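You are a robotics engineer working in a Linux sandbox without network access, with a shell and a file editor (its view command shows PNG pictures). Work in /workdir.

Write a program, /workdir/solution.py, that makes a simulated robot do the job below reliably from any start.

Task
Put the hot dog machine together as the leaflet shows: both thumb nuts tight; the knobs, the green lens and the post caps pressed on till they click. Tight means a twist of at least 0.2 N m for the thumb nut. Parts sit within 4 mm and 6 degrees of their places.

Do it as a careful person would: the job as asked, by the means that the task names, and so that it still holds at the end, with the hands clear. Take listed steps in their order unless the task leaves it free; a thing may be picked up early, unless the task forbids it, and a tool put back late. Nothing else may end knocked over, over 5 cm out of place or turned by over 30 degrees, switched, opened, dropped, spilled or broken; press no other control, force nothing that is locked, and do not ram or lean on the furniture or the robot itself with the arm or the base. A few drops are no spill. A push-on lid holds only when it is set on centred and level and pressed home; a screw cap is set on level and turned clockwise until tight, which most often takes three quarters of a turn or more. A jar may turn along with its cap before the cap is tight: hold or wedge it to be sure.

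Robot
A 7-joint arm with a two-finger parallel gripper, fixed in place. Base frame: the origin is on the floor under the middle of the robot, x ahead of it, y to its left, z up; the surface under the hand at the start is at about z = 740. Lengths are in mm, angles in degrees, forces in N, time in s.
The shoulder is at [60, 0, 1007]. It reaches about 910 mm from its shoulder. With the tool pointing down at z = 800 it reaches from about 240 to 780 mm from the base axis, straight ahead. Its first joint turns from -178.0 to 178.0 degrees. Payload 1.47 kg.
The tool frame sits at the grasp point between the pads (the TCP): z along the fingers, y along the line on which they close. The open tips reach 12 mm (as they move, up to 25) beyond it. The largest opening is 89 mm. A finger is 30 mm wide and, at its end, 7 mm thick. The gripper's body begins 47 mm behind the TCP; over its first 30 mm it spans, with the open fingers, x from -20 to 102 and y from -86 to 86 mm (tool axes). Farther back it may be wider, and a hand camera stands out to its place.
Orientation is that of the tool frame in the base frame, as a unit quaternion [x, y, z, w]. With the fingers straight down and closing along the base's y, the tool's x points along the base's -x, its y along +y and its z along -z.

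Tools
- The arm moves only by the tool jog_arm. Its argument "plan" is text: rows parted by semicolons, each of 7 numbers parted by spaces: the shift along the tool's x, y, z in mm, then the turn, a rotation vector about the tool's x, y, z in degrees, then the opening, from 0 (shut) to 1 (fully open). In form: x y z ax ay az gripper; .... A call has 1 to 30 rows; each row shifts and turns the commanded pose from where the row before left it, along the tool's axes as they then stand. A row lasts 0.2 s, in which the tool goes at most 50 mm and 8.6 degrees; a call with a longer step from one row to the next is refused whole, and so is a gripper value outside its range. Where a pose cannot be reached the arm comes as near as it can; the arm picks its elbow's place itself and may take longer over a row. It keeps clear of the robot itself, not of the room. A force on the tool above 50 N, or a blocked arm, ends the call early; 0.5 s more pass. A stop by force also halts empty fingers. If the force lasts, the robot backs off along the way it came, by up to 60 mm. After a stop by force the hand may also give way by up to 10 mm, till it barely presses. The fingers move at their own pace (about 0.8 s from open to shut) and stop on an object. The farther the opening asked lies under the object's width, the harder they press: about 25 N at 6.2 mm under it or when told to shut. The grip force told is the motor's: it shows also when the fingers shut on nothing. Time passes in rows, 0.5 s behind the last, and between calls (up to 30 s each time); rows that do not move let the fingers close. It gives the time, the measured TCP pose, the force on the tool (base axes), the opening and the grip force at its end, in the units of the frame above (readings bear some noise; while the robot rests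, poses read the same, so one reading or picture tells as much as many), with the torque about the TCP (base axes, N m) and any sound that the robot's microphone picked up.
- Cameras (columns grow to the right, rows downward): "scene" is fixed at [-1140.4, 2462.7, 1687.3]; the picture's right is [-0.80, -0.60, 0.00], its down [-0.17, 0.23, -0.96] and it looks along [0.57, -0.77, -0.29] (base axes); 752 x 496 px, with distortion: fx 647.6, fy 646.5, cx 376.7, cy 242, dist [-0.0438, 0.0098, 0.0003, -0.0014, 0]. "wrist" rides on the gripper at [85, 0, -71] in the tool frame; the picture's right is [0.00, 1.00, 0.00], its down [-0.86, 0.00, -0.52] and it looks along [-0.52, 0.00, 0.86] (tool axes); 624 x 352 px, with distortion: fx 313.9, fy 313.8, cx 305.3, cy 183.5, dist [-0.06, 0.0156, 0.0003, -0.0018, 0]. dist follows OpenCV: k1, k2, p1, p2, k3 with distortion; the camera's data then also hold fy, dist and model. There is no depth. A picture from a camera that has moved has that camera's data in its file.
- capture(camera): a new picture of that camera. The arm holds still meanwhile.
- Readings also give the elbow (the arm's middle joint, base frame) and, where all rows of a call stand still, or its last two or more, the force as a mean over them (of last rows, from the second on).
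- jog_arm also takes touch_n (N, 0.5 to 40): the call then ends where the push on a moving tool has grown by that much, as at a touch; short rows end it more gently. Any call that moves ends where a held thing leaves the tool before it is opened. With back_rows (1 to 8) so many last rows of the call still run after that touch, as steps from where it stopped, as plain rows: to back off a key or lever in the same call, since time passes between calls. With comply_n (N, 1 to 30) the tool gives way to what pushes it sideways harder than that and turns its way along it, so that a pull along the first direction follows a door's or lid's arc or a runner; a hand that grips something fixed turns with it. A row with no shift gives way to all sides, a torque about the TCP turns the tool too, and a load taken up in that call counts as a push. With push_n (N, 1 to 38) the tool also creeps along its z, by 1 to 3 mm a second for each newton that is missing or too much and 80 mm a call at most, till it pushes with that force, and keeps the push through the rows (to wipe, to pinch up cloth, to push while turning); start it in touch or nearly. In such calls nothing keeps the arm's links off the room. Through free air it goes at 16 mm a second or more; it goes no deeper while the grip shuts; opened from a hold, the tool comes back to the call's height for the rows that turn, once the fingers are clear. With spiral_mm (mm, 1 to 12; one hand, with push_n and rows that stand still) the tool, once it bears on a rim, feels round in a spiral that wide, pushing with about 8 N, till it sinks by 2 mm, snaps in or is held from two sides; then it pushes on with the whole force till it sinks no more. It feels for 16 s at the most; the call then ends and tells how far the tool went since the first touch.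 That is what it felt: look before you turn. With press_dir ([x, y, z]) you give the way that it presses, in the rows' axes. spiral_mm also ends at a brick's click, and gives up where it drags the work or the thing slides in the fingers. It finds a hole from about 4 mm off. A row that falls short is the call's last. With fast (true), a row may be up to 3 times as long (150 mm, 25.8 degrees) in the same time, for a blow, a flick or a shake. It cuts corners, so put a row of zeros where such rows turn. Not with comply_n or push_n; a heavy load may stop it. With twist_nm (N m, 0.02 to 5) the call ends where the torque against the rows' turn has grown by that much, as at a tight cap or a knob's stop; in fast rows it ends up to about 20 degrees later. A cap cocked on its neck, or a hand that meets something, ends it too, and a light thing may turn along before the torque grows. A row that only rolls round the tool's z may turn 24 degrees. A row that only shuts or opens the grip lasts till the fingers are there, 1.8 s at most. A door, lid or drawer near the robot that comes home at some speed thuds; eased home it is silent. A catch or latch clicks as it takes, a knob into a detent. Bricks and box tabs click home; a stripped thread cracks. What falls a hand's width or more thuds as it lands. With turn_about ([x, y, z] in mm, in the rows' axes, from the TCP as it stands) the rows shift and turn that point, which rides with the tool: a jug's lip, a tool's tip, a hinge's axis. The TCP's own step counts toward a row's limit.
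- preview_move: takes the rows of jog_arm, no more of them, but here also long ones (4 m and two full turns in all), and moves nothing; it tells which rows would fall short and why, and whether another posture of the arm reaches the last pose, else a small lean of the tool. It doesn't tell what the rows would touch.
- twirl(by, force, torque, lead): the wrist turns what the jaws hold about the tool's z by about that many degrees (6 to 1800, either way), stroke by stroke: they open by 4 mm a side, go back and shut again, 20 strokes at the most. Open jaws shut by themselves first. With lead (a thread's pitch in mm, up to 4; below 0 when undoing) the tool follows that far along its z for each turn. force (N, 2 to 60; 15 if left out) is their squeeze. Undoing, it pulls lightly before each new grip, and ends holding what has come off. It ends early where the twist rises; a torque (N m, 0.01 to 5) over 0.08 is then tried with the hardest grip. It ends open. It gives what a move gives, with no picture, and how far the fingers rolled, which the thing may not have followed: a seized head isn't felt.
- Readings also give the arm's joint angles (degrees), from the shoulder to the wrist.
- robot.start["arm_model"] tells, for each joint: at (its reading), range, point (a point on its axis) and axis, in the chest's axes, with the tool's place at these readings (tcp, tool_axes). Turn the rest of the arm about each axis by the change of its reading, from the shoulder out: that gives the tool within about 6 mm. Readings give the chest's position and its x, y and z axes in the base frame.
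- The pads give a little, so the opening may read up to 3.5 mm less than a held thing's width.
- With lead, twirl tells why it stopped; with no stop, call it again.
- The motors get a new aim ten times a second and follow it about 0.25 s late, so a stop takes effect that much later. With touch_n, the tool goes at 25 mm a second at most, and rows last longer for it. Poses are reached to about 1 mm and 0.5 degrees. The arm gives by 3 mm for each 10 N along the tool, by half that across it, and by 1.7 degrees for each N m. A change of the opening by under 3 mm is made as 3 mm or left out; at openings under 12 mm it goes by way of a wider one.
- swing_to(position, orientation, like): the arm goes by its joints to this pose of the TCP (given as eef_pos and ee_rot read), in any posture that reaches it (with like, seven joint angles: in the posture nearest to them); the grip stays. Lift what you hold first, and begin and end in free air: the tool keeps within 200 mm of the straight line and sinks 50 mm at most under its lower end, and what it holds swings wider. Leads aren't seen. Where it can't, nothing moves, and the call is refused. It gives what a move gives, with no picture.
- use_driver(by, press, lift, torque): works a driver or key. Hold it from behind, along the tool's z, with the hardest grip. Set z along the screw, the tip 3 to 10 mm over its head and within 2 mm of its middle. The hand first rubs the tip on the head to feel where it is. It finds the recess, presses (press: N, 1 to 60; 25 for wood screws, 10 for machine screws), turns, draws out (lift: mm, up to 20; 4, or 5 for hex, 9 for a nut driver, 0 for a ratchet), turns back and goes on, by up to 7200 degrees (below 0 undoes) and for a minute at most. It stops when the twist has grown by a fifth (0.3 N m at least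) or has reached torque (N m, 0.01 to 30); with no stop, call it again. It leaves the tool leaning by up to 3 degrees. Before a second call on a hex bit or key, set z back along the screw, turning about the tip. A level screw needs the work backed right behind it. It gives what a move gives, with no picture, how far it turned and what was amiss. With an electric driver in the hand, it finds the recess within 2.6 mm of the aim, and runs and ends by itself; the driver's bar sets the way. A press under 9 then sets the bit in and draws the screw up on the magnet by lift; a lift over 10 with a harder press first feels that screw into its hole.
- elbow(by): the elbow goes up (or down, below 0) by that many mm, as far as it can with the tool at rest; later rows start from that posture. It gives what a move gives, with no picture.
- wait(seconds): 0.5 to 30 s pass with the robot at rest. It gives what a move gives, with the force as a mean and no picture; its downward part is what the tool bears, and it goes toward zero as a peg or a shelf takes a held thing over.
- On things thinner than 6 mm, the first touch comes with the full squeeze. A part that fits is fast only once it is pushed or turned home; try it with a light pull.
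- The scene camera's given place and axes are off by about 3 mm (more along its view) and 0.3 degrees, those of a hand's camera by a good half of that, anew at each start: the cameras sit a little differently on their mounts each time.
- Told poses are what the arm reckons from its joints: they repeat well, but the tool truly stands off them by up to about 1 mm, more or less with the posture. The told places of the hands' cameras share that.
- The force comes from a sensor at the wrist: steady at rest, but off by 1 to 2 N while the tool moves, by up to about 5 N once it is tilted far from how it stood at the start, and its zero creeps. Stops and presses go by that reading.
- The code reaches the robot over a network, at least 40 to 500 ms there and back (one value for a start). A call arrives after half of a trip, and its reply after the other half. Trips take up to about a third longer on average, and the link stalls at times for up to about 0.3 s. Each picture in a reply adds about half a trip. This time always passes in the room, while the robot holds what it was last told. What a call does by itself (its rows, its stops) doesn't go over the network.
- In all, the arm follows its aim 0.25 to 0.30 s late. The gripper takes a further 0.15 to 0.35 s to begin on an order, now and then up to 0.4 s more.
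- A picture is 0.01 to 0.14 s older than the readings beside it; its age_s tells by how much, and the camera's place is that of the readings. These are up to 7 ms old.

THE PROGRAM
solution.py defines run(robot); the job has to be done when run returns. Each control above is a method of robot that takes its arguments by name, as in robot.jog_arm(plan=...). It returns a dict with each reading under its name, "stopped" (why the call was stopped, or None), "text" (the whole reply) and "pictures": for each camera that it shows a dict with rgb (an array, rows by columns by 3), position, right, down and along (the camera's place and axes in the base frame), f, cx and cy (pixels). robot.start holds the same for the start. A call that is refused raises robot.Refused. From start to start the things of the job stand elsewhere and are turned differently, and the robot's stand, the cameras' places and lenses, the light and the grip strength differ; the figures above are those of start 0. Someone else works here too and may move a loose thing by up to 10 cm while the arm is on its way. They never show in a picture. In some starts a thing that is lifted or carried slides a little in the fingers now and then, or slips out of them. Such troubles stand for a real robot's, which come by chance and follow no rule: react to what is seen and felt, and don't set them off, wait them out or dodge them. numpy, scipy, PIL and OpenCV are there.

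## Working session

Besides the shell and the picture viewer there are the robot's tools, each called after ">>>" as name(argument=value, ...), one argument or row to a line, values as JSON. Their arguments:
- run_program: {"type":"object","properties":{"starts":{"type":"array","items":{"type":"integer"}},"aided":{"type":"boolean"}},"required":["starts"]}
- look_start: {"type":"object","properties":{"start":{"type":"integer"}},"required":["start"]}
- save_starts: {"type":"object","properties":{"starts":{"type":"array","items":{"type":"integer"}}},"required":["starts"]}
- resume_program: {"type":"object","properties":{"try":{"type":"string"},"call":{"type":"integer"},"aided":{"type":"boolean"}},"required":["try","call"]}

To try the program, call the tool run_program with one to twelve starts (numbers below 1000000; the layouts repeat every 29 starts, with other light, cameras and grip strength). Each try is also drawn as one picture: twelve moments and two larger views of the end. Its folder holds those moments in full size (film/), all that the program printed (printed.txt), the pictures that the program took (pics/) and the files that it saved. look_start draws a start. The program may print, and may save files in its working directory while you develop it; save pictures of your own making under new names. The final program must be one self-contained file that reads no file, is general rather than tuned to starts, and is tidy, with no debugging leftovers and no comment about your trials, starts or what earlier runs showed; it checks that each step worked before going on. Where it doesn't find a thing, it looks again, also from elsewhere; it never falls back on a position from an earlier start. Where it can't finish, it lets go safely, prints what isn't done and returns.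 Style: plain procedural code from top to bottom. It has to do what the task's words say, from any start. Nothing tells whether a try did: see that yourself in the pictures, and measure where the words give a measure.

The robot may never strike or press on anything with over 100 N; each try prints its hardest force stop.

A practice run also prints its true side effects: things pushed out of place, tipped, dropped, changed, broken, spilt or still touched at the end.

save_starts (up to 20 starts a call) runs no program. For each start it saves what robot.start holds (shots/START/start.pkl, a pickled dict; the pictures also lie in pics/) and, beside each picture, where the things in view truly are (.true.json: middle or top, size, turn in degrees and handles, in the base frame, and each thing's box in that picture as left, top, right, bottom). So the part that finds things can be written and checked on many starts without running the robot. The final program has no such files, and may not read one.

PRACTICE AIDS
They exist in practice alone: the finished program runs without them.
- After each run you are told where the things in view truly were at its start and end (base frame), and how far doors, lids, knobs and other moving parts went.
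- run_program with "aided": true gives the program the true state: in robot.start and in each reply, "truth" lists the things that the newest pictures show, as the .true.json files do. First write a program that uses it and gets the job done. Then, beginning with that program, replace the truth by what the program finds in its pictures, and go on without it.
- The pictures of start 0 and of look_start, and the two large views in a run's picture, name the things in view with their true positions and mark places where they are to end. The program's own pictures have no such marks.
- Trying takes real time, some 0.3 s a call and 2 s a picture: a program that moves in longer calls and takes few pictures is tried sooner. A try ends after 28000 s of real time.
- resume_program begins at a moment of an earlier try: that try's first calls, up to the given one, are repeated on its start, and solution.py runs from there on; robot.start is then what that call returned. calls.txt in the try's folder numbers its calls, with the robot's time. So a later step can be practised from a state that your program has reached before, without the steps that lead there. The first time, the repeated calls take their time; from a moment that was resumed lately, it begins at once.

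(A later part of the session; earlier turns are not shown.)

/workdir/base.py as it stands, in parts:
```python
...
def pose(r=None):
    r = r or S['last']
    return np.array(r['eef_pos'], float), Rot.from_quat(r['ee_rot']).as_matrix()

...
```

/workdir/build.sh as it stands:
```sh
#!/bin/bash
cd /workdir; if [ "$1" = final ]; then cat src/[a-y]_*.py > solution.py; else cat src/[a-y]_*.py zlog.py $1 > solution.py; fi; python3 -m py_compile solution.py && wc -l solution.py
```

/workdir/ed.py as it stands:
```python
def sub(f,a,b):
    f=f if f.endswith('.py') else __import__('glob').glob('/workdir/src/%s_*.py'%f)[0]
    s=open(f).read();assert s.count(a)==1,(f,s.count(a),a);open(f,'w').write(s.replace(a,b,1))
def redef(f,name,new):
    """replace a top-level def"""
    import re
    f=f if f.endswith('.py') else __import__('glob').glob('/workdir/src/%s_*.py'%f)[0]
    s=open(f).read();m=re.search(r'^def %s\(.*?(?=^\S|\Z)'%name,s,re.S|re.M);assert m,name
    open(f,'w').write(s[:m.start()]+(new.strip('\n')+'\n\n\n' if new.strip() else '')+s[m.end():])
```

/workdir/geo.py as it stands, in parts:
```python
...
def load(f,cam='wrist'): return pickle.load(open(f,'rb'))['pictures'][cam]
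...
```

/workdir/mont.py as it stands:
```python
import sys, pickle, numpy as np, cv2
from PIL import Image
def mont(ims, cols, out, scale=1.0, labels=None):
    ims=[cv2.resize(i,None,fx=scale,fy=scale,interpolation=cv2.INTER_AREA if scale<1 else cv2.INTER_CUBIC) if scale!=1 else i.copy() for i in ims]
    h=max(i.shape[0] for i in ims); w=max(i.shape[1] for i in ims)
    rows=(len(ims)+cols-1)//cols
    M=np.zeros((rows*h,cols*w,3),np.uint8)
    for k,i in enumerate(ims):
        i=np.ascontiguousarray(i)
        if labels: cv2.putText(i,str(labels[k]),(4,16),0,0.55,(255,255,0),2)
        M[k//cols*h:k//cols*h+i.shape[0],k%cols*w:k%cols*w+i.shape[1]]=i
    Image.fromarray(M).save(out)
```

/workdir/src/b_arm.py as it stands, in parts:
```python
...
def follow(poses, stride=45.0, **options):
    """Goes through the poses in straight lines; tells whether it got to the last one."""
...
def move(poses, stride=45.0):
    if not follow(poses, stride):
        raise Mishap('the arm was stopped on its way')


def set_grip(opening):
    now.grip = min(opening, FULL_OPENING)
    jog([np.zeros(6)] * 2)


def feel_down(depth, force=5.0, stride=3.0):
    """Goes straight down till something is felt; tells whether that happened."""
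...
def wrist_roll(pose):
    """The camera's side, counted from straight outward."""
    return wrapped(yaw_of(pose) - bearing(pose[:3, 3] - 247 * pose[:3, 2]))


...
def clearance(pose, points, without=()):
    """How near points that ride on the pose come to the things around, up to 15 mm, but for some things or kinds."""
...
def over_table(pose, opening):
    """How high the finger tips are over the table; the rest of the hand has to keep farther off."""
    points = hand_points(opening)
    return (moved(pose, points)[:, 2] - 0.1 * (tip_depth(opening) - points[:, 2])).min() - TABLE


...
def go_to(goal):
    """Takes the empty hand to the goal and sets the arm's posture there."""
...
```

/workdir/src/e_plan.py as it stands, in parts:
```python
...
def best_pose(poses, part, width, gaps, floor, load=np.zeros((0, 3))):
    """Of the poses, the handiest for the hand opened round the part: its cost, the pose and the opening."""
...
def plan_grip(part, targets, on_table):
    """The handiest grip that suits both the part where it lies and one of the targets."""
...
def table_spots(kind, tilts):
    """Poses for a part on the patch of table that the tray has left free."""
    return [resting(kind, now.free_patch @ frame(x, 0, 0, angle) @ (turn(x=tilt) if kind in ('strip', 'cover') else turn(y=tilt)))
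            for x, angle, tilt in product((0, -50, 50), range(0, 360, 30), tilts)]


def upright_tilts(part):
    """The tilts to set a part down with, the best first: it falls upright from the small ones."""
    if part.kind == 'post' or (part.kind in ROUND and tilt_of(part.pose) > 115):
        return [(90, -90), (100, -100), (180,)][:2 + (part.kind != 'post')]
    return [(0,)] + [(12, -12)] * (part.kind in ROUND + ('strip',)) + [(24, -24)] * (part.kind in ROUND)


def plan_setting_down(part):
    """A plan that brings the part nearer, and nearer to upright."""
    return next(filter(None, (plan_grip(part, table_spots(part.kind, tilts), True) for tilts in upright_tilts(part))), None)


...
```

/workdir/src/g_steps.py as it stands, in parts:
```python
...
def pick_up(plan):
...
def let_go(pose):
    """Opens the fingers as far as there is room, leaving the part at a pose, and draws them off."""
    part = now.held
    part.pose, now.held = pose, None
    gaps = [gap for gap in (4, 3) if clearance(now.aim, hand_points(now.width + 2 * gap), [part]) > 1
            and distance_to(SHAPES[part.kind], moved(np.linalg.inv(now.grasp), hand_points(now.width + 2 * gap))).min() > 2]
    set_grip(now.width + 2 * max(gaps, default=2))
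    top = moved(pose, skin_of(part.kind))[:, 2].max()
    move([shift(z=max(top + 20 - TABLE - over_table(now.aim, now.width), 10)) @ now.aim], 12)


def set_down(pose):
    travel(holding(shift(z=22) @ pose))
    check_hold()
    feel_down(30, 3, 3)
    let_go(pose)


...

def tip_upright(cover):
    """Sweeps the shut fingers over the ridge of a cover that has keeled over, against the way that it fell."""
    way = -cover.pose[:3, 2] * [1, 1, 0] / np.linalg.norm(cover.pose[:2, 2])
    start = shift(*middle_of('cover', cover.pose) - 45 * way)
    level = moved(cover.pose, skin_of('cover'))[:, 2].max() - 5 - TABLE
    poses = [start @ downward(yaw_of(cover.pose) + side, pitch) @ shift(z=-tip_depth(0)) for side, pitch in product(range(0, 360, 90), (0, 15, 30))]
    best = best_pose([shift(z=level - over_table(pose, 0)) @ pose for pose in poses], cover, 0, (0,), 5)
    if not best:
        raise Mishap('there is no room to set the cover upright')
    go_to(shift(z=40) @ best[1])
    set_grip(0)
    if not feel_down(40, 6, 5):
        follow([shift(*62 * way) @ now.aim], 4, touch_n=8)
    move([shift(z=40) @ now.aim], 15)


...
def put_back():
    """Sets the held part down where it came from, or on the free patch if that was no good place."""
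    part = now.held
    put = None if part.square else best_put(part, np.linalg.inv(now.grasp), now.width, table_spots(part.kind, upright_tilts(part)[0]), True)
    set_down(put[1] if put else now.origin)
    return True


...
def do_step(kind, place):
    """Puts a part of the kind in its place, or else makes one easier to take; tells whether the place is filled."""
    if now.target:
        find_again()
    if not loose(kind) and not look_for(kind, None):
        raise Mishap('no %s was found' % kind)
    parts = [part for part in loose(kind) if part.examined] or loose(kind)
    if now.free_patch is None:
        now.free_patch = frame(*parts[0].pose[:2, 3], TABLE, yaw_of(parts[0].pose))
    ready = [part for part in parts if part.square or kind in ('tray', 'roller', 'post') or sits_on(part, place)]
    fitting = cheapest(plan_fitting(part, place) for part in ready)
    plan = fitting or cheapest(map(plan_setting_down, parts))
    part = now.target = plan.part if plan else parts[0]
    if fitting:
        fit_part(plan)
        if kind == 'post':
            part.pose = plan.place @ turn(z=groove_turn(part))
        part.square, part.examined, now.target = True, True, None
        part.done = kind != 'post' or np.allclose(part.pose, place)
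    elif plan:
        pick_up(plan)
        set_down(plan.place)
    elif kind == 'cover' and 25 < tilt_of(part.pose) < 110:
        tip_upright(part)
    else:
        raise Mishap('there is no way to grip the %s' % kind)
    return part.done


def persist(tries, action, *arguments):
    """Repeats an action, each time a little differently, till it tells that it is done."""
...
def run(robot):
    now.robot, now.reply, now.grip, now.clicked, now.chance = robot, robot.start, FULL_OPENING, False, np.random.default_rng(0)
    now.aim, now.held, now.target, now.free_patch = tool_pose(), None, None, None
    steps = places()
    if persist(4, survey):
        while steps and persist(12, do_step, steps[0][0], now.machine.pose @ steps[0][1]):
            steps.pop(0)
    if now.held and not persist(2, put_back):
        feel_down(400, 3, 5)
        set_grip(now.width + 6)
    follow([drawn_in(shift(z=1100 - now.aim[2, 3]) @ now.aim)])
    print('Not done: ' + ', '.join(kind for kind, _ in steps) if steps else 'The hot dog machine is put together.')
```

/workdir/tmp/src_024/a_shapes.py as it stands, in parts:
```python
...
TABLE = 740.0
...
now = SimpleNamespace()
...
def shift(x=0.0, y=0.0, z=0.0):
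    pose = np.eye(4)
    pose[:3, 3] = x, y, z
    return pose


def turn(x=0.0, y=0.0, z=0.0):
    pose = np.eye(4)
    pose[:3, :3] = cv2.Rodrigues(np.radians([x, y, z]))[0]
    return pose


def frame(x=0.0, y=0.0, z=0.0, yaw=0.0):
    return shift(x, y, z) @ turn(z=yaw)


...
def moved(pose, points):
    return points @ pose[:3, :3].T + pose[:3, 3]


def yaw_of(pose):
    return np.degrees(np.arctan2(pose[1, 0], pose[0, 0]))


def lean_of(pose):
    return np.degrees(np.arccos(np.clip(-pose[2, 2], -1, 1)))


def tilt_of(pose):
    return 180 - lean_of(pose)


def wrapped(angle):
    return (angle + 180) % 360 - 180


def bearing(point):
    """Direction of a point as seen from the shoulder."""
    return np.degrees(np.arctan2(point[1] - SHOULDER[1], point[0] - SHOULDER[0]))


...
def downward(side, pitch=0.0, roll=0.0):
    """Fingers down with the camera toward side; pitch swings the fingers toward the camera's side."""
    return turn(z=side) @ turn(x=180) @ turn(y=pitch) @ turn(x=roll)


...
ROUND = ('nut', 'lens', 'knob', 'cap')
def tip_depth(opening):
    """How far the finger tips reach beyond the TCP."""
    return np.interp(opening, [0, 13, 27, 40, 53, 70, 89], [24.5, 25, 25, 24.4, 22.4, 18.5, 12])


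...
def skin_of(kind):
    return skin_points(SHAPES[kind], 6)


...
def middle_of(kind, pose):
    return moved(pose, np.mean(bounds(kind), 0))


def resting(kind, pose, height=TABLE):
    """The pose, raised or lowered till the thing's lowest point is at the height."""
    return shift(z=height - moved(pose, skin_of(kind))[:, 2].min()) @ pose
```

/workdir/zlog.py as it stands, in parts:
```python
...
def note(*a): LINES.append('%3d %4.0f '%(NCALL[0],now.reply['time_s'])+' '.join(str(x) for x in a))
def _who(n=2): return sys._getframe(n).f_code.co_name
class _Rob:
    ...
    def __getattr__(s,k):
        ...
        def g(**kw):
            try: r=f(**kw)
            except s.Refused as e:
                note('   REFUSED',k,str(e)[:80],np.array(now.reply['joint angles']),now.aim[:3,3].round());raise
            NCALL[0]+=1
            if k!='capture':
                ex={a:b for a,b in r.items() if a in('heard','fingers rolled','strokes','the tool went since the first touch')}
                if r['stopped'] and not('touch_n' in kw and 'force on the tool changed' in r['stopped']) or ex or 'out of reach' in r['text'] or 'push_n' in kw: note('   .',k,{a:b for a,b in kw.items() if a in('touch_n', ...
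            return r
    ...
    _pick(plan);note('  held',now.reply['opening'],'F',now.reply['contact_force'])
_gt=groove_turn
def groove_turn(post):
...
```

```bash
cd /workdir && export OMP_NUM_THREADS=1 && python3 - <<'E'
from ed import *
redef('e','upright_tilts','''
def tilts_for(part):
    """The tilts to set a part down with, the best first: it falls upright from the small ones, and the others are a step toward that."""
    if part.kind == 'post' or (part.kind in ROUND and tilt_of(part.pose) > 115):
        return [(90, -90), (100, -100), (180,)][:2 + (part.kind != 'post')]
    more = {'strip': [(12, -12), (90, -90)], 'cover': [(37,), (90,), (121,), (-45,), (180,)], 'roller': [], 'tray': []}
    return [(0,)] + more.get(part.kind, [(12, -12), (24, -24), (90, -90)])
''')
sub('e',"in upright_tilts(part)), None)","in tilts_for(part)), None)")
sub('e','"""A plan that brings the part nearer, and nearer to upright."""','"""A plan that brings the part into the open, and nearer to upright."""')
sub('g',"upright_tilts(part)[0]","tilts_for(part)[0]")
sub('g',"""    top = moved(pose, skin_of(part.kind))[:, 2].max()
    move([shift(z=max(top + 20 - TABLE - over_table(now.aim, now.width), 10)) @ now.aim], 12)""",
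"""    top, from_under = moved(pose, skin_of(part.kind))[:, 2].max(), now.aim @ shift(z=-25 * now.aim[2, 1] ** 2)
    move([from_under, shift(z=max(top + 20 - TABLE - over_table(from_under, now.width), 10)) @ from_under], 12)""")
redef('g','tip_upright','''
def plan_sweep(cover):
    """For a cover that has keeled over on the table: where the shut fingers start to sweep it upright, and which way."""
    heights = moved(cover.pose, skin_of('cover'))[:, 2] - TABLE
    if cover.kind != 'cover' or not 25 < tilt_of(cover.pose) < 110 or heights.min() > 4:
        return None
    way = -cover.pose[:3, 2] * [1, 1, 0] / np.linalg.norm(cover.pose[:2, 2])
    start = shift(*middle_of('cover', cover.pose) - 45 * way)
    poses = [start @ downward(yaw_of(cover.pose) + side, pitch) @ shift(z=-tip_depth(0)) for side, pitch in product(range(0, 360, 90), (0, 15, 30))]
    best = best_pose([shift(z=heights.max() - 5 - over_table(pose, 0)) @ pose for pose in poses], cover, 0, (0,), 5)
    return best and clearance(shift(*25 * way) @ cover.pose, skin_of('cover'), [cover]) > 0 and (best[1], way)


def sweep_upright(start, way):
    go_to(shift(z=40) @ start)
    set_grip(0)
    if not feel_down(40, 6, 5):
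        follow([shift(*62 * way) @ now.aim], 4, touch_n=8)
    move([shift(z=40) @ now.aim], 15)
''')
sub('g',"""    elif plan:
        pick_up(plan)
        set_down(plan.place)
    elif kind == 'cover' and 25 < tilt_of(part.pose) < 110:
        tip_upright(part)
""","""    elif sweep := plan_sweep(part):
        sweep_upright(*sweep)
    elif plan:
        pick_up(plan)
        set_down(plan.place)
""")
sub('g',"persist(12, do_step","persist(16, do_step")
E
cat > t45.py <<'E'
from dev import *
for c,p,things,patch,m in pickle.load(open('tmp/odd.pkl','rb')):
    now.things,now.free_patch,now.machine=things,patch,m
    for k in range(3):
        t0=time.time();sw=plan_sweep(p);pl=plan_setting_down(p)
        print(c[1:3],'tilt %.0f'%tilt_of(p.pose),'sweep' if sw else '',pl and 'w %.0f open %.0f cost %.0f lean %.0f %.0f -> tilt %.0f'%(pl.width,pl.opening,pl.cost,lean_of(p.pose@pl.pick),lean_of(pl.place@pl.hand),tilt_of(pl.place)),'%.1fs'%(time.time()-t0))
        if not pl or tilt_of(pl.place)<40: break
        p.pose=pl.place if abs(tilt_of(pl.place)-121)>2 else resting('cover',pl.place@turn(x=-31))
E
python3 t45.py; python3 --version
```

```text
Python 3.13.15Traceback (most recent call last):
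  File "<stdin>", line 10, in <module>
  File "/workdir/ed.py", line 3, in sub
    s=open(f).read();assert s.count(a)==1,(f,s.count(a),a);open(f,'w').write(s.replace(a,b,1))
                            ^^^^^^^^^^^^^
AssertionError: ('/workdir/src/e_plan.py', 0, 'in upright_tilts(part)), None)')
Traceback (most recent call last):
  File "/workdir/t45.py", line 5, in <module>
    t0=time.time();sw=plan_sweep(p);pl=plan_setting_down(p)
                      ^^^^^^^^^^
NameError: name 'plan_sweep' is not defined
```

```bash
cd /workdir && export OMP_NUM_THREADS=1 && python3 - <<'E'
from ed import *
sub('e',"in upright_tilts(part))), None)","in tilts_for(part))), None)")
sub('e','"""A plan that brings the part nearer, and nearer to upright."""','"""A plan that brings the part into the open, and nearer to upright."""')
sub('g',"upright_tilts(part)[0]","tilts_for(part)[0]")
sub('g',"""    top = moved(pose, skin_of(part.kind))[:, 2].max()
    move([shift(z=max(top + 20 - TABLE - over_table(now.aim, now.width), 10)) @ now.aim], 12)""",
"""    top, from_under = moved(pose, skin_of(part.kind))[:, 2].max(), now.aim @ shift(z=-25 * now.aim[2, 1] ** 2)
    move([from_under, shift(z=max(top + 20 - TABLE - over_table(from_under, now.width), 10)) @ from_under], 12)""")
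redef('g','tip_upright','''
def plan_sweep(cover):
    """For a cover that has keeled over on the table: where the shut fingers start to sweep it upright, and which way."""
    heights = moved(cover.pose, skin_of('cover'))[:, 2] - TABLE
    if cover.kind != 'cover' or not 25 < tilt_of(cover.pose) < 110 or heights.min() > 4:
        return None
    way = -cover.pose[:3, 2] * [1, 1, 0] / np.linalg.norm(cover.pose[:2, 2])
    start = shift(*middle_of('cover', cover.pose) - 45 * way)
    poses = [start @ downward(yaw_of(cover.pose) + side, pitch) @ shift(z=-tip_depth(0)) for side, pitch in product(range(0, 360, 90), (0, 15, 30))]
    best = best_pose([shift(z=heights.max() - 5 - over_table(pose, 0)) @ pose for pose in poses], cover, 0, (0,), 5)
    return best and clearance(shift(*25 * way) @ cover.pose, skin_of('cover'), [cover]) > 0 and (best[1], way)


def sweep_upright(start, way):
    go_to(shift(z=40) @ start)
    set_grip(0)
    if not feel_down(40, 6, 5):
        follow([shift(*62 * way) @ now.aim], 4, touch_n=8)
    move([shift(z=40) @ now.aim], 15)
''')
sub('g',"""    elif plan:
        pick_up(plan)
        set_down(plan.place)
    elif kind == 'cover' and 25 < tilt_of(part.pose) < 110:
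        tip_upright(part)
""","""    elif sweep := plan_sweep(part):
        sweep_upright(*sweep)
    elif plan:
        pick_up(plan)
        set_down(plan.place)
""")
sub('g',"persist(12, do_step","persist(16, do_step")
E
python3 t45.py
```

```text
('knob', 283) tilt 87  w 34 open 50 cost 32 lean 27 36 -> tilt 24 55.5s
('strip', 94) tilt 90  w 24 open 31 cost 44 lean 45 33 -> tilt 12 4.7s
('cover', 303) tilt 94  w 23 open 39 cost 21 lean 5 53 -> tilt 37 1.5s
('cover', 384) tilt 180  w 22 open 38 cost 20 lean 0 59 -> tilt 121 2.1s
('cover', 384) tilt 90 sweep w 23 open 39 cost 18 lean 0 53 -> tilt 37 0.3s
('nut', 410) tilt 0  w 25 open 30 cost 64 lean 53 52 -> tilt 0 33.7s
('knob', 498) tilt 178  w 34 open 50 cost 43 lean 21 58 -> tilt 100 93.8s
('knob', 498) tilt 100  w 34 open 50 cost 31 lean 32 55 -> tilt 12 0.3s
('strip', 94) tilt 90  w 28 open 44 cost 14 lean 0 0 -> tilt 90 21.4s
('strip', 94) tilt 90  w 28 open 44 cost 13 lean 0 0 -> tilt 90 0.8s
('strip', 94) tilt 90  w 28 open 44 cost 13 lean 0 0 -> tilt 90 0.7s
('roller', 53) tilt 0  None 46.5s
```

```bash
cd /workdir && export OMP_NUM_THREADS=1 && cat > t46.py <<'E'
from dev import *
O=pickle.load(open('tmp/odd.pkl','rb'))
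for j in (6,1):
    c,p,things,patch,m=O[j];now.things,now.free_patch,now.machine=things,patch,m;print(c[:3],patch[:3,3],m.pose[:3,3])
    for a in range(0,360,30):
        p.pose=resting('strip',patch@frame(0,0,0,a)@turn(x=90));t0=time.time()
        pl=next(filter(None,(plan_grip(p,table_spots('strip',t),True) for t in tilts_for(p)[:2])),None)
        print(a,'top dir %.0f'%wrapped(np.degrees(np.arctan2(p.pose[1,2],p.pose[0,2]))-bearing(p.pose[:3,3])),pl and 'cost %.0f lean %.0f %.0f roll %.0f tilt %.0f'%(pl.cost,lean_of(p.pose@pl.pick),lean_of(pl.place@pl.hand),wrist_roll(p.pose@pl.pick),tilt_of(pl.place)),'%.1f'%(time.time()-t0),end=' | ')
    print()
E
python3 t46.py
```

```text
('024_start7', 'strip', 94) [ 409.74 -386.1   740.  ] [ 426.99 -112.73  740.  ]
0 top dir 135 None 4.7 | 30 top dir 165 None 0.5 | 60 top dir -165 cost 44 lean 45 33 roll 28 tilt 12 0.5 | 90 top dir -135 cost 44 lean 45 33 roll 68 tilt 12 0.5 | 120 top dir -105 cost 44 lean 45 33 roll 98 tilt 12 0.5 | 150 top dir -75 cost 45 lean 45 33 roll 124 tilt 12 0.5 | 180 top dir -45 cost 45 lean 45 33 roll 146 tilt 12 0.5 | 210 top dir -15 None 0.4 | 240 top dir 15 None 0.4 | 270 top dir 45 cost 45 lean 45 33 roll -148 tilt 12 0.5 | 300 top dir 75 None 0.5 | 330 top dir 105 None 0.5 | 
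('024_start6', 'strip', 94) [ 412.56 -271.4   740.  ] [436.51  13.27 740.  ]
0 top dir -47 cost 45 lean 45 33 roll 146 tilt 12 0.5 | 30 top dir -17 cost 45 lean 45 33 roll 167 tilt 12 0.5 | 60 top dir 13 cost 52 lean 45 33 roll -167 tilt 12 0.5 | 90 top dir 43 cost 46 lean 45 33 roll -152 tilt 12 0.5 | 120 top dir 73 None 0.5 | 150 top dir 103 None 0.5 | 180 top dir 133 None 0.5 | 210 top dir 163 cost 51 lean 45 33 roll -20 tilt 12 0.5 | 240 top dir -167 cost 43 lean 45 33 roll 27 tilt 12 0.5 | 270 top dir -137 cost 44 lean 45 33 roll 70 tilt 12 0.5 | 300 top dir -107 cost 44 lean 45 33 roll 100 tilt 12 0.5 | 330 top dir -77 cost 45 lean 45 33 roll 124 tilt 12 0.5 | 
```

```bash
cd /workdir && export OMP_NUM_THREADS=1 && python3 - <<'E'
from ed import *
sub('zlog.py',"""'REACH' if 'out of reach' in r['text'] else ''""","""'REACH %s %s'%(np.array(r['joint angles']).round(),r['text'].split('arm can:')[-1][:70].replace('\\n',' ')) if 'out of reach' in r['text'] else ''""")
sub('zlog.py',"_gt=groove_turn","""_str=straighten
def straighten():
    j=np.array(now.reply['joint angles']).round();p=now.aim[:3,3].round();_str();note('  straighten',_who(),p,j,'->',np.array(now.reply['joint angles']).round())
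_sw=sweep_upright
def sweep_upright(*a): note('== sweep');_sw(*a)
_gt=groove_turn""")
E
./build.sh; python3 -m pyflakes solution.py 2>&1 | head; cat t38.py | head -30
```

```text
1575 solution.py
python3.13: No module named pyflakes
"""offline survey on all logs; prints misses against the truth and counts"""
from dev import *
def cases():
    P=pickle.load(open('tmp/prep.pkl','rb'))
    for name,vs,th in survey_logs():
        m=[p for k,p in pickle.load(open('tmp/things_%s.pkl'%name,'rb')) if k=='machine'][0]
        yield name,[v for v in vs if v.tag=='far'],m,full_truth(name,th),vs[:2]
    for f in sorted(glob.glob('runs/02[3-9]_start*/log.pkl')+glob.glob('runs/022_start*/log.pkl')+glob.glob('runs/0[3-9]?_start*/log.pkl')):
        L=pickle.load(open(f,'rb'));k=[i for i,l in enumerate(L) if 'look_over_table' in l['tag']][:9]
        m=[t[1] for t in L[k[-1]+1]['things'] if t[0]=='machine'][0];vs=[restore(l) for l in L[:k[-1]+1]]
        th=[o for o in map(from_truth,L[0]['truth'] or []) if o];name=f.split('/')[1]
        yield name,vs[k[0]:],m,full_truth(name,th),vs[:2]
if __name__=='__main__':
  _c=candidates;part,nparts=int(sys.argv[1]),int(sys.argv[2]);out={}
  for n,(name,far,m,th,first) in enumerate(cases()):
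    if n%nparts!=part or (sys.argv[3:] and not any(a in name for a in sys.argv[3:])): continue
    reset();t0=time.time()
    def find_machine():
        now.table_colour=np.median([view.image[:100] for view in first],(0,1,2));now.machine=new_thing('machine',m);now.things.append(now.machine);now.ahead=bearing(m[:3,3])+(yaw_of(m)-bearing(m[:3,3]))%180-90
    import dev;dev.find_machine=find_machine;dev.look_over_table=lambda: far;dev.look_over_machine=lambda: []
    LS=[]
    def cand(area,look,*a):
        for i,(s,p) in enumerate(_c(area,look,*a)):
            if look is LOOKS['leaflet']: LS.append(round(float(s),2))
            yield s,p
    dev.candidates=cand
    try: survey()
    except Mishap as e: print(e)
    miss=[(t.kind,t.pose[:2,3].round().tolist()) for t in th if t.kind!='machine' and not any(o.kind==t.kind and apart(o.pose,t.pose)<16 for o in now.things)]
    print(name,'%.0fs'%(time.time()-t0),LS[:3],'lacking',{k:missing(k) for k in SITES if missing(k)},[k for k in('leaflet','rack','holder') if missing(k)!=-1],'missed',miss,[(t.kind,t.pose[:2,3].round().tolist()) for t in now.things if t.kind in ROUND and (t.pose[:2,3]@turn(z=now.ahead)[:2,0])<260],flush=True)
```

```bash
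cd /workdir && export OMP_NUM_THREADS=1 && (python3 t38.py 0 1 023_start19 & python3 t38.py 0 1 024_start7; wait) 2>&1 | cut -c1-250
```

```text
023_start19 77s [0.63] lacking {} [] missed [] []
024_start7 76s [0.73] lacking {} [] missed [] []
```

>>> run_program(
  starts=[91,97,98,99,100,101,102,104],
  aided=true,
)

```text
start 91: the program ran to its end; ended at 1641 s after 621 calls; force stops 0; side effects: none; picture: runs/026_start91/film.png
truly, at the start (base frame, mm): hot dog machine middle [424.0, 8.0, 800.0], turned -94.0 degrees; grease tray middle [381.0, -274.0, 753.0], turned 4.0 degrees; steel roller middle [472.0, 410.0, 764.0], turned -1.0 degrees; steel roller middle [472.0, 368.0, 764.0], turned -1.0 degrees; steel roller middle [471.0, 324.0, 764.0], turned -1.0 degrees; steel roller middle [470.0, 278.0, 764.0], turned -1.0 degrees; steel roller middle [470.0, 234.0, 764.0], turned -1.0 degrees; bearing strip middle [398.0, 484.0, 754.0], turned -97.0 degrees; bearing cover middle [397.0, -408.0, 751.0], turned -96.0 degrees; guard post middle [626.0, 179.0, 823.0], turned 88.0 degrees; bearing strip middle [475.0, 558.0, 754.0], turned 99.0 degrees; bearing cover middle [350.0, -502.0, 751.0], turned -79.0 degrees; guard post middle [612.0, -194.0, 823.0], turned -92.0 degrees; guard pane middle [621.0, -8.0, 804.0], turned -92.0 degrees; heat knob middle [572.0, -469.0, 750.0], turned 162.0 degrees; thumb nut middle [792.0, -399.0, 747.0], turned 58.0 degrees
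truly, at the end (base frame, mm): hot dog machine middle [424.0, 8.0, 800.0], turned -94.0 degrees; grease tray middle [458.0, 6.0, 803.0], turned 85.0 degrees; steel roller middle [527.0, 1.0, 835.0], turned 86.0 degrees; steel roller middle [491.0, 2.0, 835.0], turned 86.0 degrees; steel roller middle [455.0, 6.0, 835.0], turned 86.0 degrees; steel roller middle [419.0, 8.0, 835.0], turned 86.0 degrees; steel roller middle [384.0, 11.0, 835.0], turned 86.0 degrees; bearing strip middle [445.0, -130.0, 829.0], turned -94.0 degrees; bearing cover middle [467.0, 149.0, 836.0], turned 86.0 degrees; guard post middle [332.0, -134.0, 870.0], turned -94.0 degrees; bearing strip middle [466.0, 141.0, 829.0], turned 85.0 degrees; bearing cover middle [446.0, -138.0, 836.0], turned -95.0 degrees; guard post middle [355.0, 162.0, 870.0], turned 86.0 degrees; guard pane middle [344.0, 14.0, 877.0], turned -95.0 degrees; thumb nut middle [468.0, 156.0, 855.0], turned 18.0 degrees; heat knob middle [314.0, -44.0, 807.0], turned -160.0 degrees
The hot dog machine is put together.
done 20 calls 621 pics 76 cpu 109

start 97: the program ran to its end; ended at 4331 s after 1803 calls; force stops 0; side effects: none; picture: runs/026_start97/film.png
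truly, at the start (base frame, mm): hot dog machine middle [360.0, -98.0, 800.0], turned -95.0 degrees; grease tray middle [363.0, -385.0, 753.0], turned -3.0 degrees; steel roller middle [343.0, 309.0, 764.0], turned -7.0 degrees; steel roller middle [338.0, 268.0, 764.0], turned -7.0 degrees; steel roller middle [333.0, 224.0, 764.0], turned -7.0 degrees; steel roller middle [327.0, 179.0, 764.0], turned -7.0 degrees; steel roller middle [321.0, 135.0, 764.0], turned -7.0 degrees; bearing strip middle [322.0, 383.0, 754.0], turned -90.0 degrees; bearing cover middle [332.0, -519.0, 751.0], turned -88.0 degrees; guard post middle [566.0, 53.0, 823.0], turned 86.0 degrees; bearing strip middle [290.0, 502.0, 754.0], turned -51.0 degrees; bearing cover middle [339.0, -591.0, 751.0], turned 90.0 degrees; guard post middle [543.0, -320.0, 823.0], turned -94.0 degrees; guard pane middle [557.0, -134.0, 804.0], turned -94.0 degrees; thumb nut middle [594.0, -530.0, 747.0], turned 151.0 degrees; heat knob middle [661.0, -213.0, 750.0], turned -170.0 degrees
truly, at the end (base frame, mm): hot dog machine middle [359.0, -98.0, 800.0], turned -95.0 degrees; grease tray middle [392.0, -104.0, 803.0], turned -95.0 degrees; steel roller middle [462.0, -106.0, 835.0], turned -95.0 degrees; steel roller middle [427.0, -104.0, 835.0], turned -95.0 degrees; steel roller middle [391.0, -100.0, 835.0], turned -95.0 degrees; steel roller middle [355.0, -98.0, 835.0], turned -95.0 degrees; steel roller middle [319.0, -96.0, 835.0], turned -95.0 degrees; bearing strip middle [381.0, -236.0, 829.0], turned -95.0 degrees; bearing cover middle [381.0, -244.0, 836.0], turned -95.0 degrees; guard post middle [291.0, 56.0, 870.0], turned -95.0 degrees; bearing strip middle [402.0, 34.0, 829.0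], turned -95.0 degrees; bearing cover middle [404.0, 42.0, 836.0], turned 86.0 degrees; guard post middle [268.0, -240.0, 870.0], turned -95.0 degrees; guard pane middle [629.0, -138.0, 746.0], turned -94.0 degrees; thumb nut middle [404.0, 50.0, 855.0], turned 20.0 degrees; heat knob middle [259.0, -30.0, 807.0], turned -160.0 degrees
Trouble: the strip did not go in
Trouble: the strip did not go in
Trouble: the strip is not where it was
Trouble: the roller is not where it was
Trouble: the cover is not where it was
Trouble: the arm was stopped on its way
Trouble: there is no way to grip the nut
Trouble: there is no way to grip the nut
Trouble: the arm was stopped on its way
Trouble: the post is not where it was
find holder 0 of 1
Trouble: the pane did not go into the grooves
Trouble: no pane was found
Trouble: no pane was found
Trouble: no pane was found
Trouble: no pane was found
Trouble: no pane was found
Trouble: no pane was found
Trouble: no pane was found
Trouble: no pane was found
Trouble: no pane was found
Trouble: no pane was found
Trouble: no pane was found
Trouble: no pane was found
Trouble: no pane was found
Trouble: no pane was found
Trouble: no pane was found
Not done: pane, cap, cap
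done 17 calls 1785 pics 394 cpu 431

start 98: the program ran to its end; ended at 2000 s after 765 calls; force stops 0; side effects: none; picture: runs/026_start98/film.png
truly, at the start (base frame, mm): hot dog machine middle [343.0, 49.0, 800.0], turned -85.0 degrees; grease tray middle [364.0, -228.0, 753.0], turned -3.0 degrees; steel roller middle [405.0, 477.0, 764.0], turned 3.0 degrees; steel roller middle [407.0, 435.0, 764.0], turned 3.0 degrees; steel roller middle [409.0, 391.0, 764.0], turned 3.0 degrees; steel roller middle [412.0, 345.0, 764.0], turned 3.0 degrees; steel roller middle [414.0, 301.0, 764.0], turned 3.0 degrees; bearing strip middle [378.0, 631.0, 754.0], turned -179.0 degrees; bearing cover middle [346.0, -553.0, 751.0], turned -61.0 degrees; guard post middle [535.0, 223.0, 823.0], turned 92.0 degrees; bearing strip middle [279.0, 646.0, 754.0], turned -134.0 degrees; bearing cover middle [334.0, -392.0, 751.0], turned -68.0 degrees; guard post middle [550.0, -150.0, 823.0], turned -88.0 degrees; guard pane middle [545.0, 36.0, 804.0], turned -88.0 degrees; thumb nut middle [684.0, -70.0, 747.0], turned 77.0 degrees; heat knob middle [658.0, -11.0, 750.0], turned -149.0 degrees
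truly, at the end (base frame, mm): hot dog machine middle [343.0, 49.0, 800.0], turned -85.0 degrees; grease tray middle [376.0, 53.0, 803.0], turned 95.0 degrees; steel roller middle [446.0, 60.0, 835.0], turned 95.0 degrees; steel roller middle [410.0, 56.0, 835.0], turned 95.0 degrees; steel roller middle [375.0, 53.0, 835.0], turned 95.0 degrees; steel roller middle [339.0, 49.0, 835.0], turned 95.0 degrees; steel roller middle [303.0, 46.0, 835.0], turned 95.0 degrees; bearing cover middle [388.0, -91.0, 836.0], turned -86.0 degrees; guard post middle [275.0, -105.0, 870.0], turned -85.0 degrees; bearing strip middle [364.0, 187.0, 829.0], turned 95.0 degrees; bearing cover middle [364.0, 196.0, 836.0], turned 95.0 degrees; guard post middle [251.0, 191.0, 870.0], turned 95.0 degrees; guard pane middle [262.0, 44.0, 877.0], turned -85.0 degrees; heat knob middle [233.0, 101.0, 807.0], turned -102.0 degrees; post cap middle [275.0, -105.0, 945.0], turned 79.0 degrees; thumb nut middle [363.0, 203.0, 855.0], turned -125.0 degrees
Trouble: the post did not go in
find holder 0 of 1
Trouble: the cap is not where it was
Trouble: the arm was stopped on its way
The hot dog machine is put together.
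done 20 calls 762 pics 105 cpu 132

start 99: the program ran to its end; ended at 5811 s after 1903 calls; force stops 0; side effects: dog post1 on the floor; picture: runs/026_start99/film.png
truly, at the start (base frame, mm): hot dog machine middle [399.0, -63.0, 800.0], turned -93.0 degrees; grease tray middle [405.0, -330.0, 753.0], turned 0.0 degrees; steel roller middle [405.0, 336.0, 764.0], turned -3.0 degrees; steel roller middle [402.0, 294.0, 764.0], turned -3.0 degrees; steel roller middle [400.0, 250.0, 764.0], turned -3.0 degrees; steel roller middle [397.0, 204.0, 764.0], turned -3.0 degrees; steel roller middle [395.0, 160.0, 764.0], turned -3.0 degrees; bearing strip middle [379.0, 421.0, 754.0], turned 77.0 degrees; bearing cover middle [379.0, -457.0, 751.0], turned -89.0 degrees; guard post middle [615.0, 140.0, 823.0], turned 93.0 degrees; bearing strip middle [518.0, 562.0, 754.0], turned -130.0 degrees; bearing cover middle [416.0, -611.0, 751.0], turned -16.0 degrees; guard post middle [633.0, -233.0, 823.0], turned -87.0 degrees; guard pane middle [626.0, -47.0, 804.0], turned -87.0 degrees; heat knob middle [538.0, -622.0, 750.0], turned 19.0 degrees; thumb nut middle [723.0, -271.0, 747.0], turned 168.0 degrees
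truly, at the end (base frame, mm): hot dog machine middle [399.0, -63.0, 800.0], turned -93.0 degrees; grease tray middle [431.0, -66.0, 803.0], turned -93.0 degrees; steel roller middle [502.0, -68.0, 835.0], turned -93.0 degrees; steel roller middle [466.0, -66.0, 835.0], turned -93.0 degrees; steel roller middle [358.0, -62.0, 835.0], turned -93.0 degrees; steel roller middle [395.0, -63.0, 835.0], turned -93.0 degrees; steel roller middle [430.0, -65.0, 835.0], turned -93.0 degrees; bearing cover middle [425.0, -208.0, 836.0], turned -93.0 degrees; guard post middle [325.0, 88.0, 870.0], turned 87.0 degrees; bearing strip middle [425.0, -200.0, 829.0], turned -93.0 degrees; bearing cover middle [437.0, 80.0, 836.0], turned 87.0 degrees; guard post middle [290.0, -258.0, 9.0], turned 60.0 degrees; guard pane middle [626.0, -47.0, 804.0], turned -87.0 degrees; thumb nut middle [438.0, 87.0, 855.0], turned -55.0 degrees; heat knob middle [291.0, -118.0, 807.0], turned -177.0 degrees; thumb nut middle [425.0, -215.0, 855.0], turned 44.0 degrees
Trouble: the fingers met something beside the roller
Trouble: the fingers met something beside the roller
Trouble: the fingers met something beside the roller
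Trouble: the fingers met something beside the roller
Trouble: the fingers met something beside the roller
Trouble: the post did not go in
find holder 0 of 1
Trouble: the post did not go in
find holder 0 of 1
Trouble: there is no way to grip the post
find holder 0 of 1
Trouble: there is no way to grip the post
find holder 0 of 1
Trouble: there is no way to grip the post
find holder 0 of 1
Trouble: the fingers missed the post
find holder 0 of 1
Trouble: no post was found
Trouble: no post was found
Trouble: the fingers missed the post
find holder 0 of 1
Trouble: no post was found
Trouble: no post was found
Trouble: the fingers missed the post
Not done: post, pane, cap, cap
done 16 calls 1856 pics 440 cpu 934

start 100: the program ran to its end; ended at 1623 s after 593 calls; force stops 0; side effects: none; picture: runs/026_start100/film.png
truly, at the start (base frame, mm): hot dog machine middle [419.0, 102.0, 800.0], turned -86.0 degrees; grease tray middle [387.0, -176.0, 753.0], turned -2.0 degrees; steel roller middle [466.0, 519.0, 764.0], turned -1.0 degrees; steel roller middle [465.0, 477.0, 764.0], turned -1.0 degrees; steel roller middle [465.0, 433.0, 764.0], turned -1.0 degrees; steel roller middle [464.0, 387.0, 764.0], turned -1.0 degrees; steel roller middle [463.0, 343.0, 764.0], turned -1.0 degrees; bearing strip middle [386.0, 603.0, 754.0], turned -99.0 degrees; bearing cover middle [410.0, -340.0, 751.0], turned -76.0 degrees; guard post middle [605.0, 286.0, 823.0], turned 90.0 degrees; bearing strip middle [389.0, 668.0, 754.0], turned 77.0 degrees; bearing cover middle [449.0, -467.0, 751.0], turned -108.0 degrees; guard post middle [608.0, -88.0, 823.0], turned -90.0 degrees; guard pane middle [609.0, 99.0, 804.0], turned -90.0 degrees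; thumb nut middle [662.0, -311.0, 747.0], turned 169.0 degrees; heat knob middle [578.0, -177.0, 750.0], turned 171.0 degrees
truly, at the end (base frame, mm): hot dog machine middle [419.0, 102.0, 800.0], turned -86.0 degrees; grease tray middle [452.0, 104.0, 803.0], turned 94.0 degrees; steel roller middle [522.0, 110.0, 835.0], turned 94.0 degrees; steel roller middle [486.0, 106.0, 835.0], turned 94.0 degrees; steel roller middle [379.0, 99.0, 835.0], turned 94.0 degrees; steel roller middle [451.0, 104.0, 835.0], turned 94.0 degrees; steel roller middle [415.0, 102.0, 835.0], turned 94.0 degrees; bearing strip middle [441.0, 240.0, 829.0], turned -86.0 degrees; bearing cover middle [464.0, -39.0, 836.0], turned -86.0 degrees; guard post middle [350.0, -52.0, 870.0], turned -86.0 degrees; bearing cover middle [442.0, 249.0, 836.0], turned 94.0 degrees; guard post middle [328.0, 244.0, 870.0], turned 94.0 degrees; guard pane middle [339.0, 95.0, 877.0], turned -86.0 degrees; thumb nut middle [440.0, 255.0, 855.0], turned -150.0 degrees; heat knob middle [310.0, 154.0, 807.0], turned -139.0 degrees; post cap middle [350.0, -52.0, 945.0], turned -22.0 degrees
Trouble: the lens does not sit right
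The hot dog machine is put together.
done 20 calls 589 pics 78 cpu 136

start 101: the program ran to its end; ended at 3160 s after 1460 calls; force stops 0; side effects: none; picture: runs/026_start101/film.png
truly, at the start (base frame, mm): hot dog machine middle [345.0, 104.0, 800.0], turned -95.0 degrees; grease tray middle [349.0, -189.0, 753.0], turned -3.0 degrees; steel roller middle [445.0, 521.0, 764.0], turned -177.0 degrees; steel roller middle [380.0, 479.0, 764.0], turned 0.0 degrees; steel roller middle [380.0, 435.0, 764.0], turned 0.0 degrees; steel roller middle [381.0, 389.0, 764.0], turned 0.0 degrees; steel roller middle [381.0, 345.0, 764.0], turned 0.0 degrees; bearing strip middle [335.0, 575.0, 754.0], turned -90.0 degrees; bearing cover middle [337.0, -326.0, 751.0], turned -84.0 degrees; guard post middle [536.0, 286.0, 823.0], turned 90.0 degrees; bearing strip middle [359.0, 652.0, 754.0], turned 84.0 degrees; bearing cover middle [365.0, -482.0, 751.0], turned -162.0 degrees; guard post middle [537.0, -88.0, 823.0], turned -90.0 degrees; guard pane middle [539.0, 99.0, 804.0], turned -90.0 degrees; thumb nut middle [666.0, -273.0, 747.0], turned 120.0 degrees; heat knob middle [579.0, -217.0, 750.0], turned 44.0 degrees
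truly, at the end (base frame, mm): hot dog machine middle [345.0, 104.0, 800.0], turned -95.0 degrees; grease tray middle [378.0, 99.0, 803.0], turned 84.0 degrees; steel roller middle [448.0, 94.0, 835.0], turned -95.0 degrees; steel roller middle [412.0, 98.0, 835.0], turned 85.0 degrees; steel roller middle [376.0, 101.0, 835.0], turned 85.0 degrees; steel roller middle [341.0, 105.0, 835.0], turned 85.0 degrees; steel roller middle [305.0, 109.0, 835.0], turned 85.0 degrees; bearing strip middle [390.0, 236.0, 829.0], turned -95.0 degrees; bearing cover middle [365.0, -42.0, 836.0], turned -95.0 degrees; guard post middle [251.0, -36.0, 870.0], turned 85.0 degrees; bearing strip middle [364.0, -34.0, 829.0], turned -95.0 degrees; bearing cover middle [392.0, 244.0, 836.0], turned 84.0 degrees; guard post middle [279.0, 260.0, 870.0], turned 85.0 degrees; guard pane middle [580.0, 101.0, 759.0], turned -90.0 degrees; thumb nut middle [392.0, 251.0, 855.0], turned 168.0 degrees; heat knob middle [234.0, 55.0, 807.0], turned 99.0 degrees
Trouble: the cover is not where it was
Trouble: the pane did not go into the grooves
Trouble: no pane was found
Trouble: no pane was found
Trouble: no pane was found
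Trouble: no pane was found
Trouble: no pane was found
Trouble: no pane was found
Trouble: no pane was found
Trouble: no pane was found
Trouble: no pane was found
Trouble: no pane was found
Trouble: no pane was found
Trouble: no pane was found
Trouble: no pane was found
Trouble: no pane was found
Trouble: no pane was found
Not done: pane, cap, cap
done 17 calls 1449 pics 318 cpu 295

start 102: the program ran to its end; ended at 1716 s after 661 calls; force stops 0; side effects: none; picture: runs/026_start102/film.png
truly, at the start (base frame, mm): hot dog machine middle [347.0, -45.0, 800.0], turned -86.0 degrees; grease tray middle [351.0, -328.0, 753.0], turned -1.0 degrees; steel roller middle [356.0, 352.0, 764.0], turned 0.0 degrees; steel roller middle [356.0, 311.0, 764.0], turned 0.0 degrees; steel roller middle [356.0, 267.0, 764.0], turned 0.0 degrees; steel roller middle [356.0, 220.0, 764.0], turned 0.0 degrees; steel roller middle [356.0, 176.0, 764.0], turned 0.0 degrees; bearing strip middle [350.0, 413.0, 754.0], turned -91.0 degrees; bearing cover middle [284.0, -465.0, 751.0], turned 81.0 degrees; guard post middle [551.0, 133.0, 823.0], turned 92.0 degrees; bearing strip middle [270.0, 544.0, 754.0], turned 16.0 degrees; bearing cover middle [294.0, -612.0, 751.0], turned -31.0 degrees; guard post middle [561.0, -241.0, 823.0], turned -88.0 degrees; guard pane middle [559.0, -54.0, 804.0], turned -88.0 degrees; thumb nut middle [539.0, -388.0, 747.0], turned -13.0 degrees; heat knob middle [707.0, -311.0, 750.0], turned 7.0 degrees
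truly, at the end (base frame, mm): hot dog machine middle [347.0, -45.0, 800.0], turned -85.0 degrees; grease tray middle [379.0, -42.0, 803.0], turned -86.0 degrees; steel roller middle [450.0, -36.0, 835.0], turned -85.0 degrees; steel roller middle [414.0, -40.0, 835.0], turned -85.0 degrees; steel roller middle [306.0, -48.0, 835.0], turned -85.0 degrees; steel roller middle [342.0, -44.0, 835.0], turned -85.0 degrees; steel roller middle [378.0, -43.0, 835.0], turned -85.0 degrees; bearing strip middle [389.0, -177.0, 829.0], turned -86.0 degrees; bearing cover middle [390.0, -185.0, 836.0], turned -86.0 degrees; guard post middle [255.0, 97.0, 870.0], turned 95.0 degrees; bearing strip middle [368.0, 93.0, 829.0], turned 95.0 degrees; bearing cover middle [368.0, 101.0, 836.0], turned 95.0 degrees; guard post middle [278.0, -198.0, 870.0], turned -86.0 degrees; guard pane middle [266.0, -50.0, 877.0], turned -86.0 degrees; thumb nut middle [367.0, 109.0, 855.0], turned 36.0 degrees; heat knob middle [246.0, -113.0, 807.0], turned -109.0 degrees
Trouble: the arm was stopped on its way
Trouble: the strip is not where it was
Trouble: the roller is not where it was
The hot dog machine is put together.
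done 20 calls 659 pics 96 cpu 149

start 104: the program ran to its end; ended at 2131 s after 715 calls; force stops 0; side effects: none; picture: runs/026_start104/film.png
truly, at the start (base frame, mm): hot dog machine middle [416.0, 114.0, 800.0], turned -88.0 degrees; grease tray middle [434.0, -159.0, 753.0], turned -3.0 degrees; steel roller middle [432.0, 510.0, 764.0], turned 1.0 degrees; steel roller middle [433.0, 468.0, 764.0], turned 1.0 degrees; steel roller middle [434.0, 424.0, 764.0], turned 1.0 degrees; steel roller middle [434.0, 378.0, 764.0], turned 1.0 degrees; steel roller middle [435.0, 334.0, 764.0], turned 1.0 degrees; bearing strip middle [393.0, 584.0, 754.0], turned -91.0 degrees; bearing cover middle [353.0, -341.0, 751.0], turned -87.0 degrees; guard post middle [605.0, 278.0, 823.0], turned 90.0 degrees; bearing strip middle [335.0, 703.0, 754.0], turned -139.0 degrees; bearing cover middle [468.0, -454.0, 751.0], turned 75.0 degrees; guard post middle [602.0, -96.0, 823.0], turned -90.0 degrees; guard pane middle [606.0, 91.0, 804.0], turned -90.0 degrees; thumb nut middle [616.0, -247.0, 747.0], turned -81.0 degrees; heat knob middle [701.0, -115.0, 750.0], turned 38.0 degrees
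truly, at the end (base frame, mm): hot dog machine middle [416.0, 114.0, 800.0], turned -88.0 degrees; grease tray middle [449.0, 116.0, 803.0], turned 92.0 degrees; steel roller middle [520.0, 117.0, 835.0], turned 92.0 degrees; steel roller middle [483.0, 115.0, 835.0], turned -88.0 degrees; steel roller middle [375.0, 112.0, 835.0], turned 92.0 degrees; steel roller middle [411.0, 113.0, 835.0], turned 92.0 degrees; steel roller middle [447.0, 115.0, 835.0], turned 92.0 degrees; bearing strip middle [443.0, 250.0, 829.0], turned -88.0 degrees; bearing cover middle [454.0, -29.0, 836.0], turned -88.0 degrees; guard post middle [340.0, -37.0, 870.0], turned -88.0 degrees; bearing cover middle [445.0, 258.0, 836.0], turned 92.0 degrees; guard post middle [331.0, 259.0, 870.0], turned 92.0 degrees; guard pane middle [336.0, 110.0, 877.0], turned -88.0 degrees; thumb nut middle [444.0, 265.0, 855.0], turned -38.0 degrees; heat knob middle [309.0, 170.0, 807.0], turned 84.0 degrees; post cap middle [331.0, 259.0, 945.0], turned -1.0 degrees
Trouble: the strip did not go in
Trouble: the strip did not go in
Trouble: the roller is not where it was
Trouble: the roller is not where it was
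Trouble: the roller is not where it was
The hot dog machine is put together.
done 20 calls 714 pics 104 cpu 150
```

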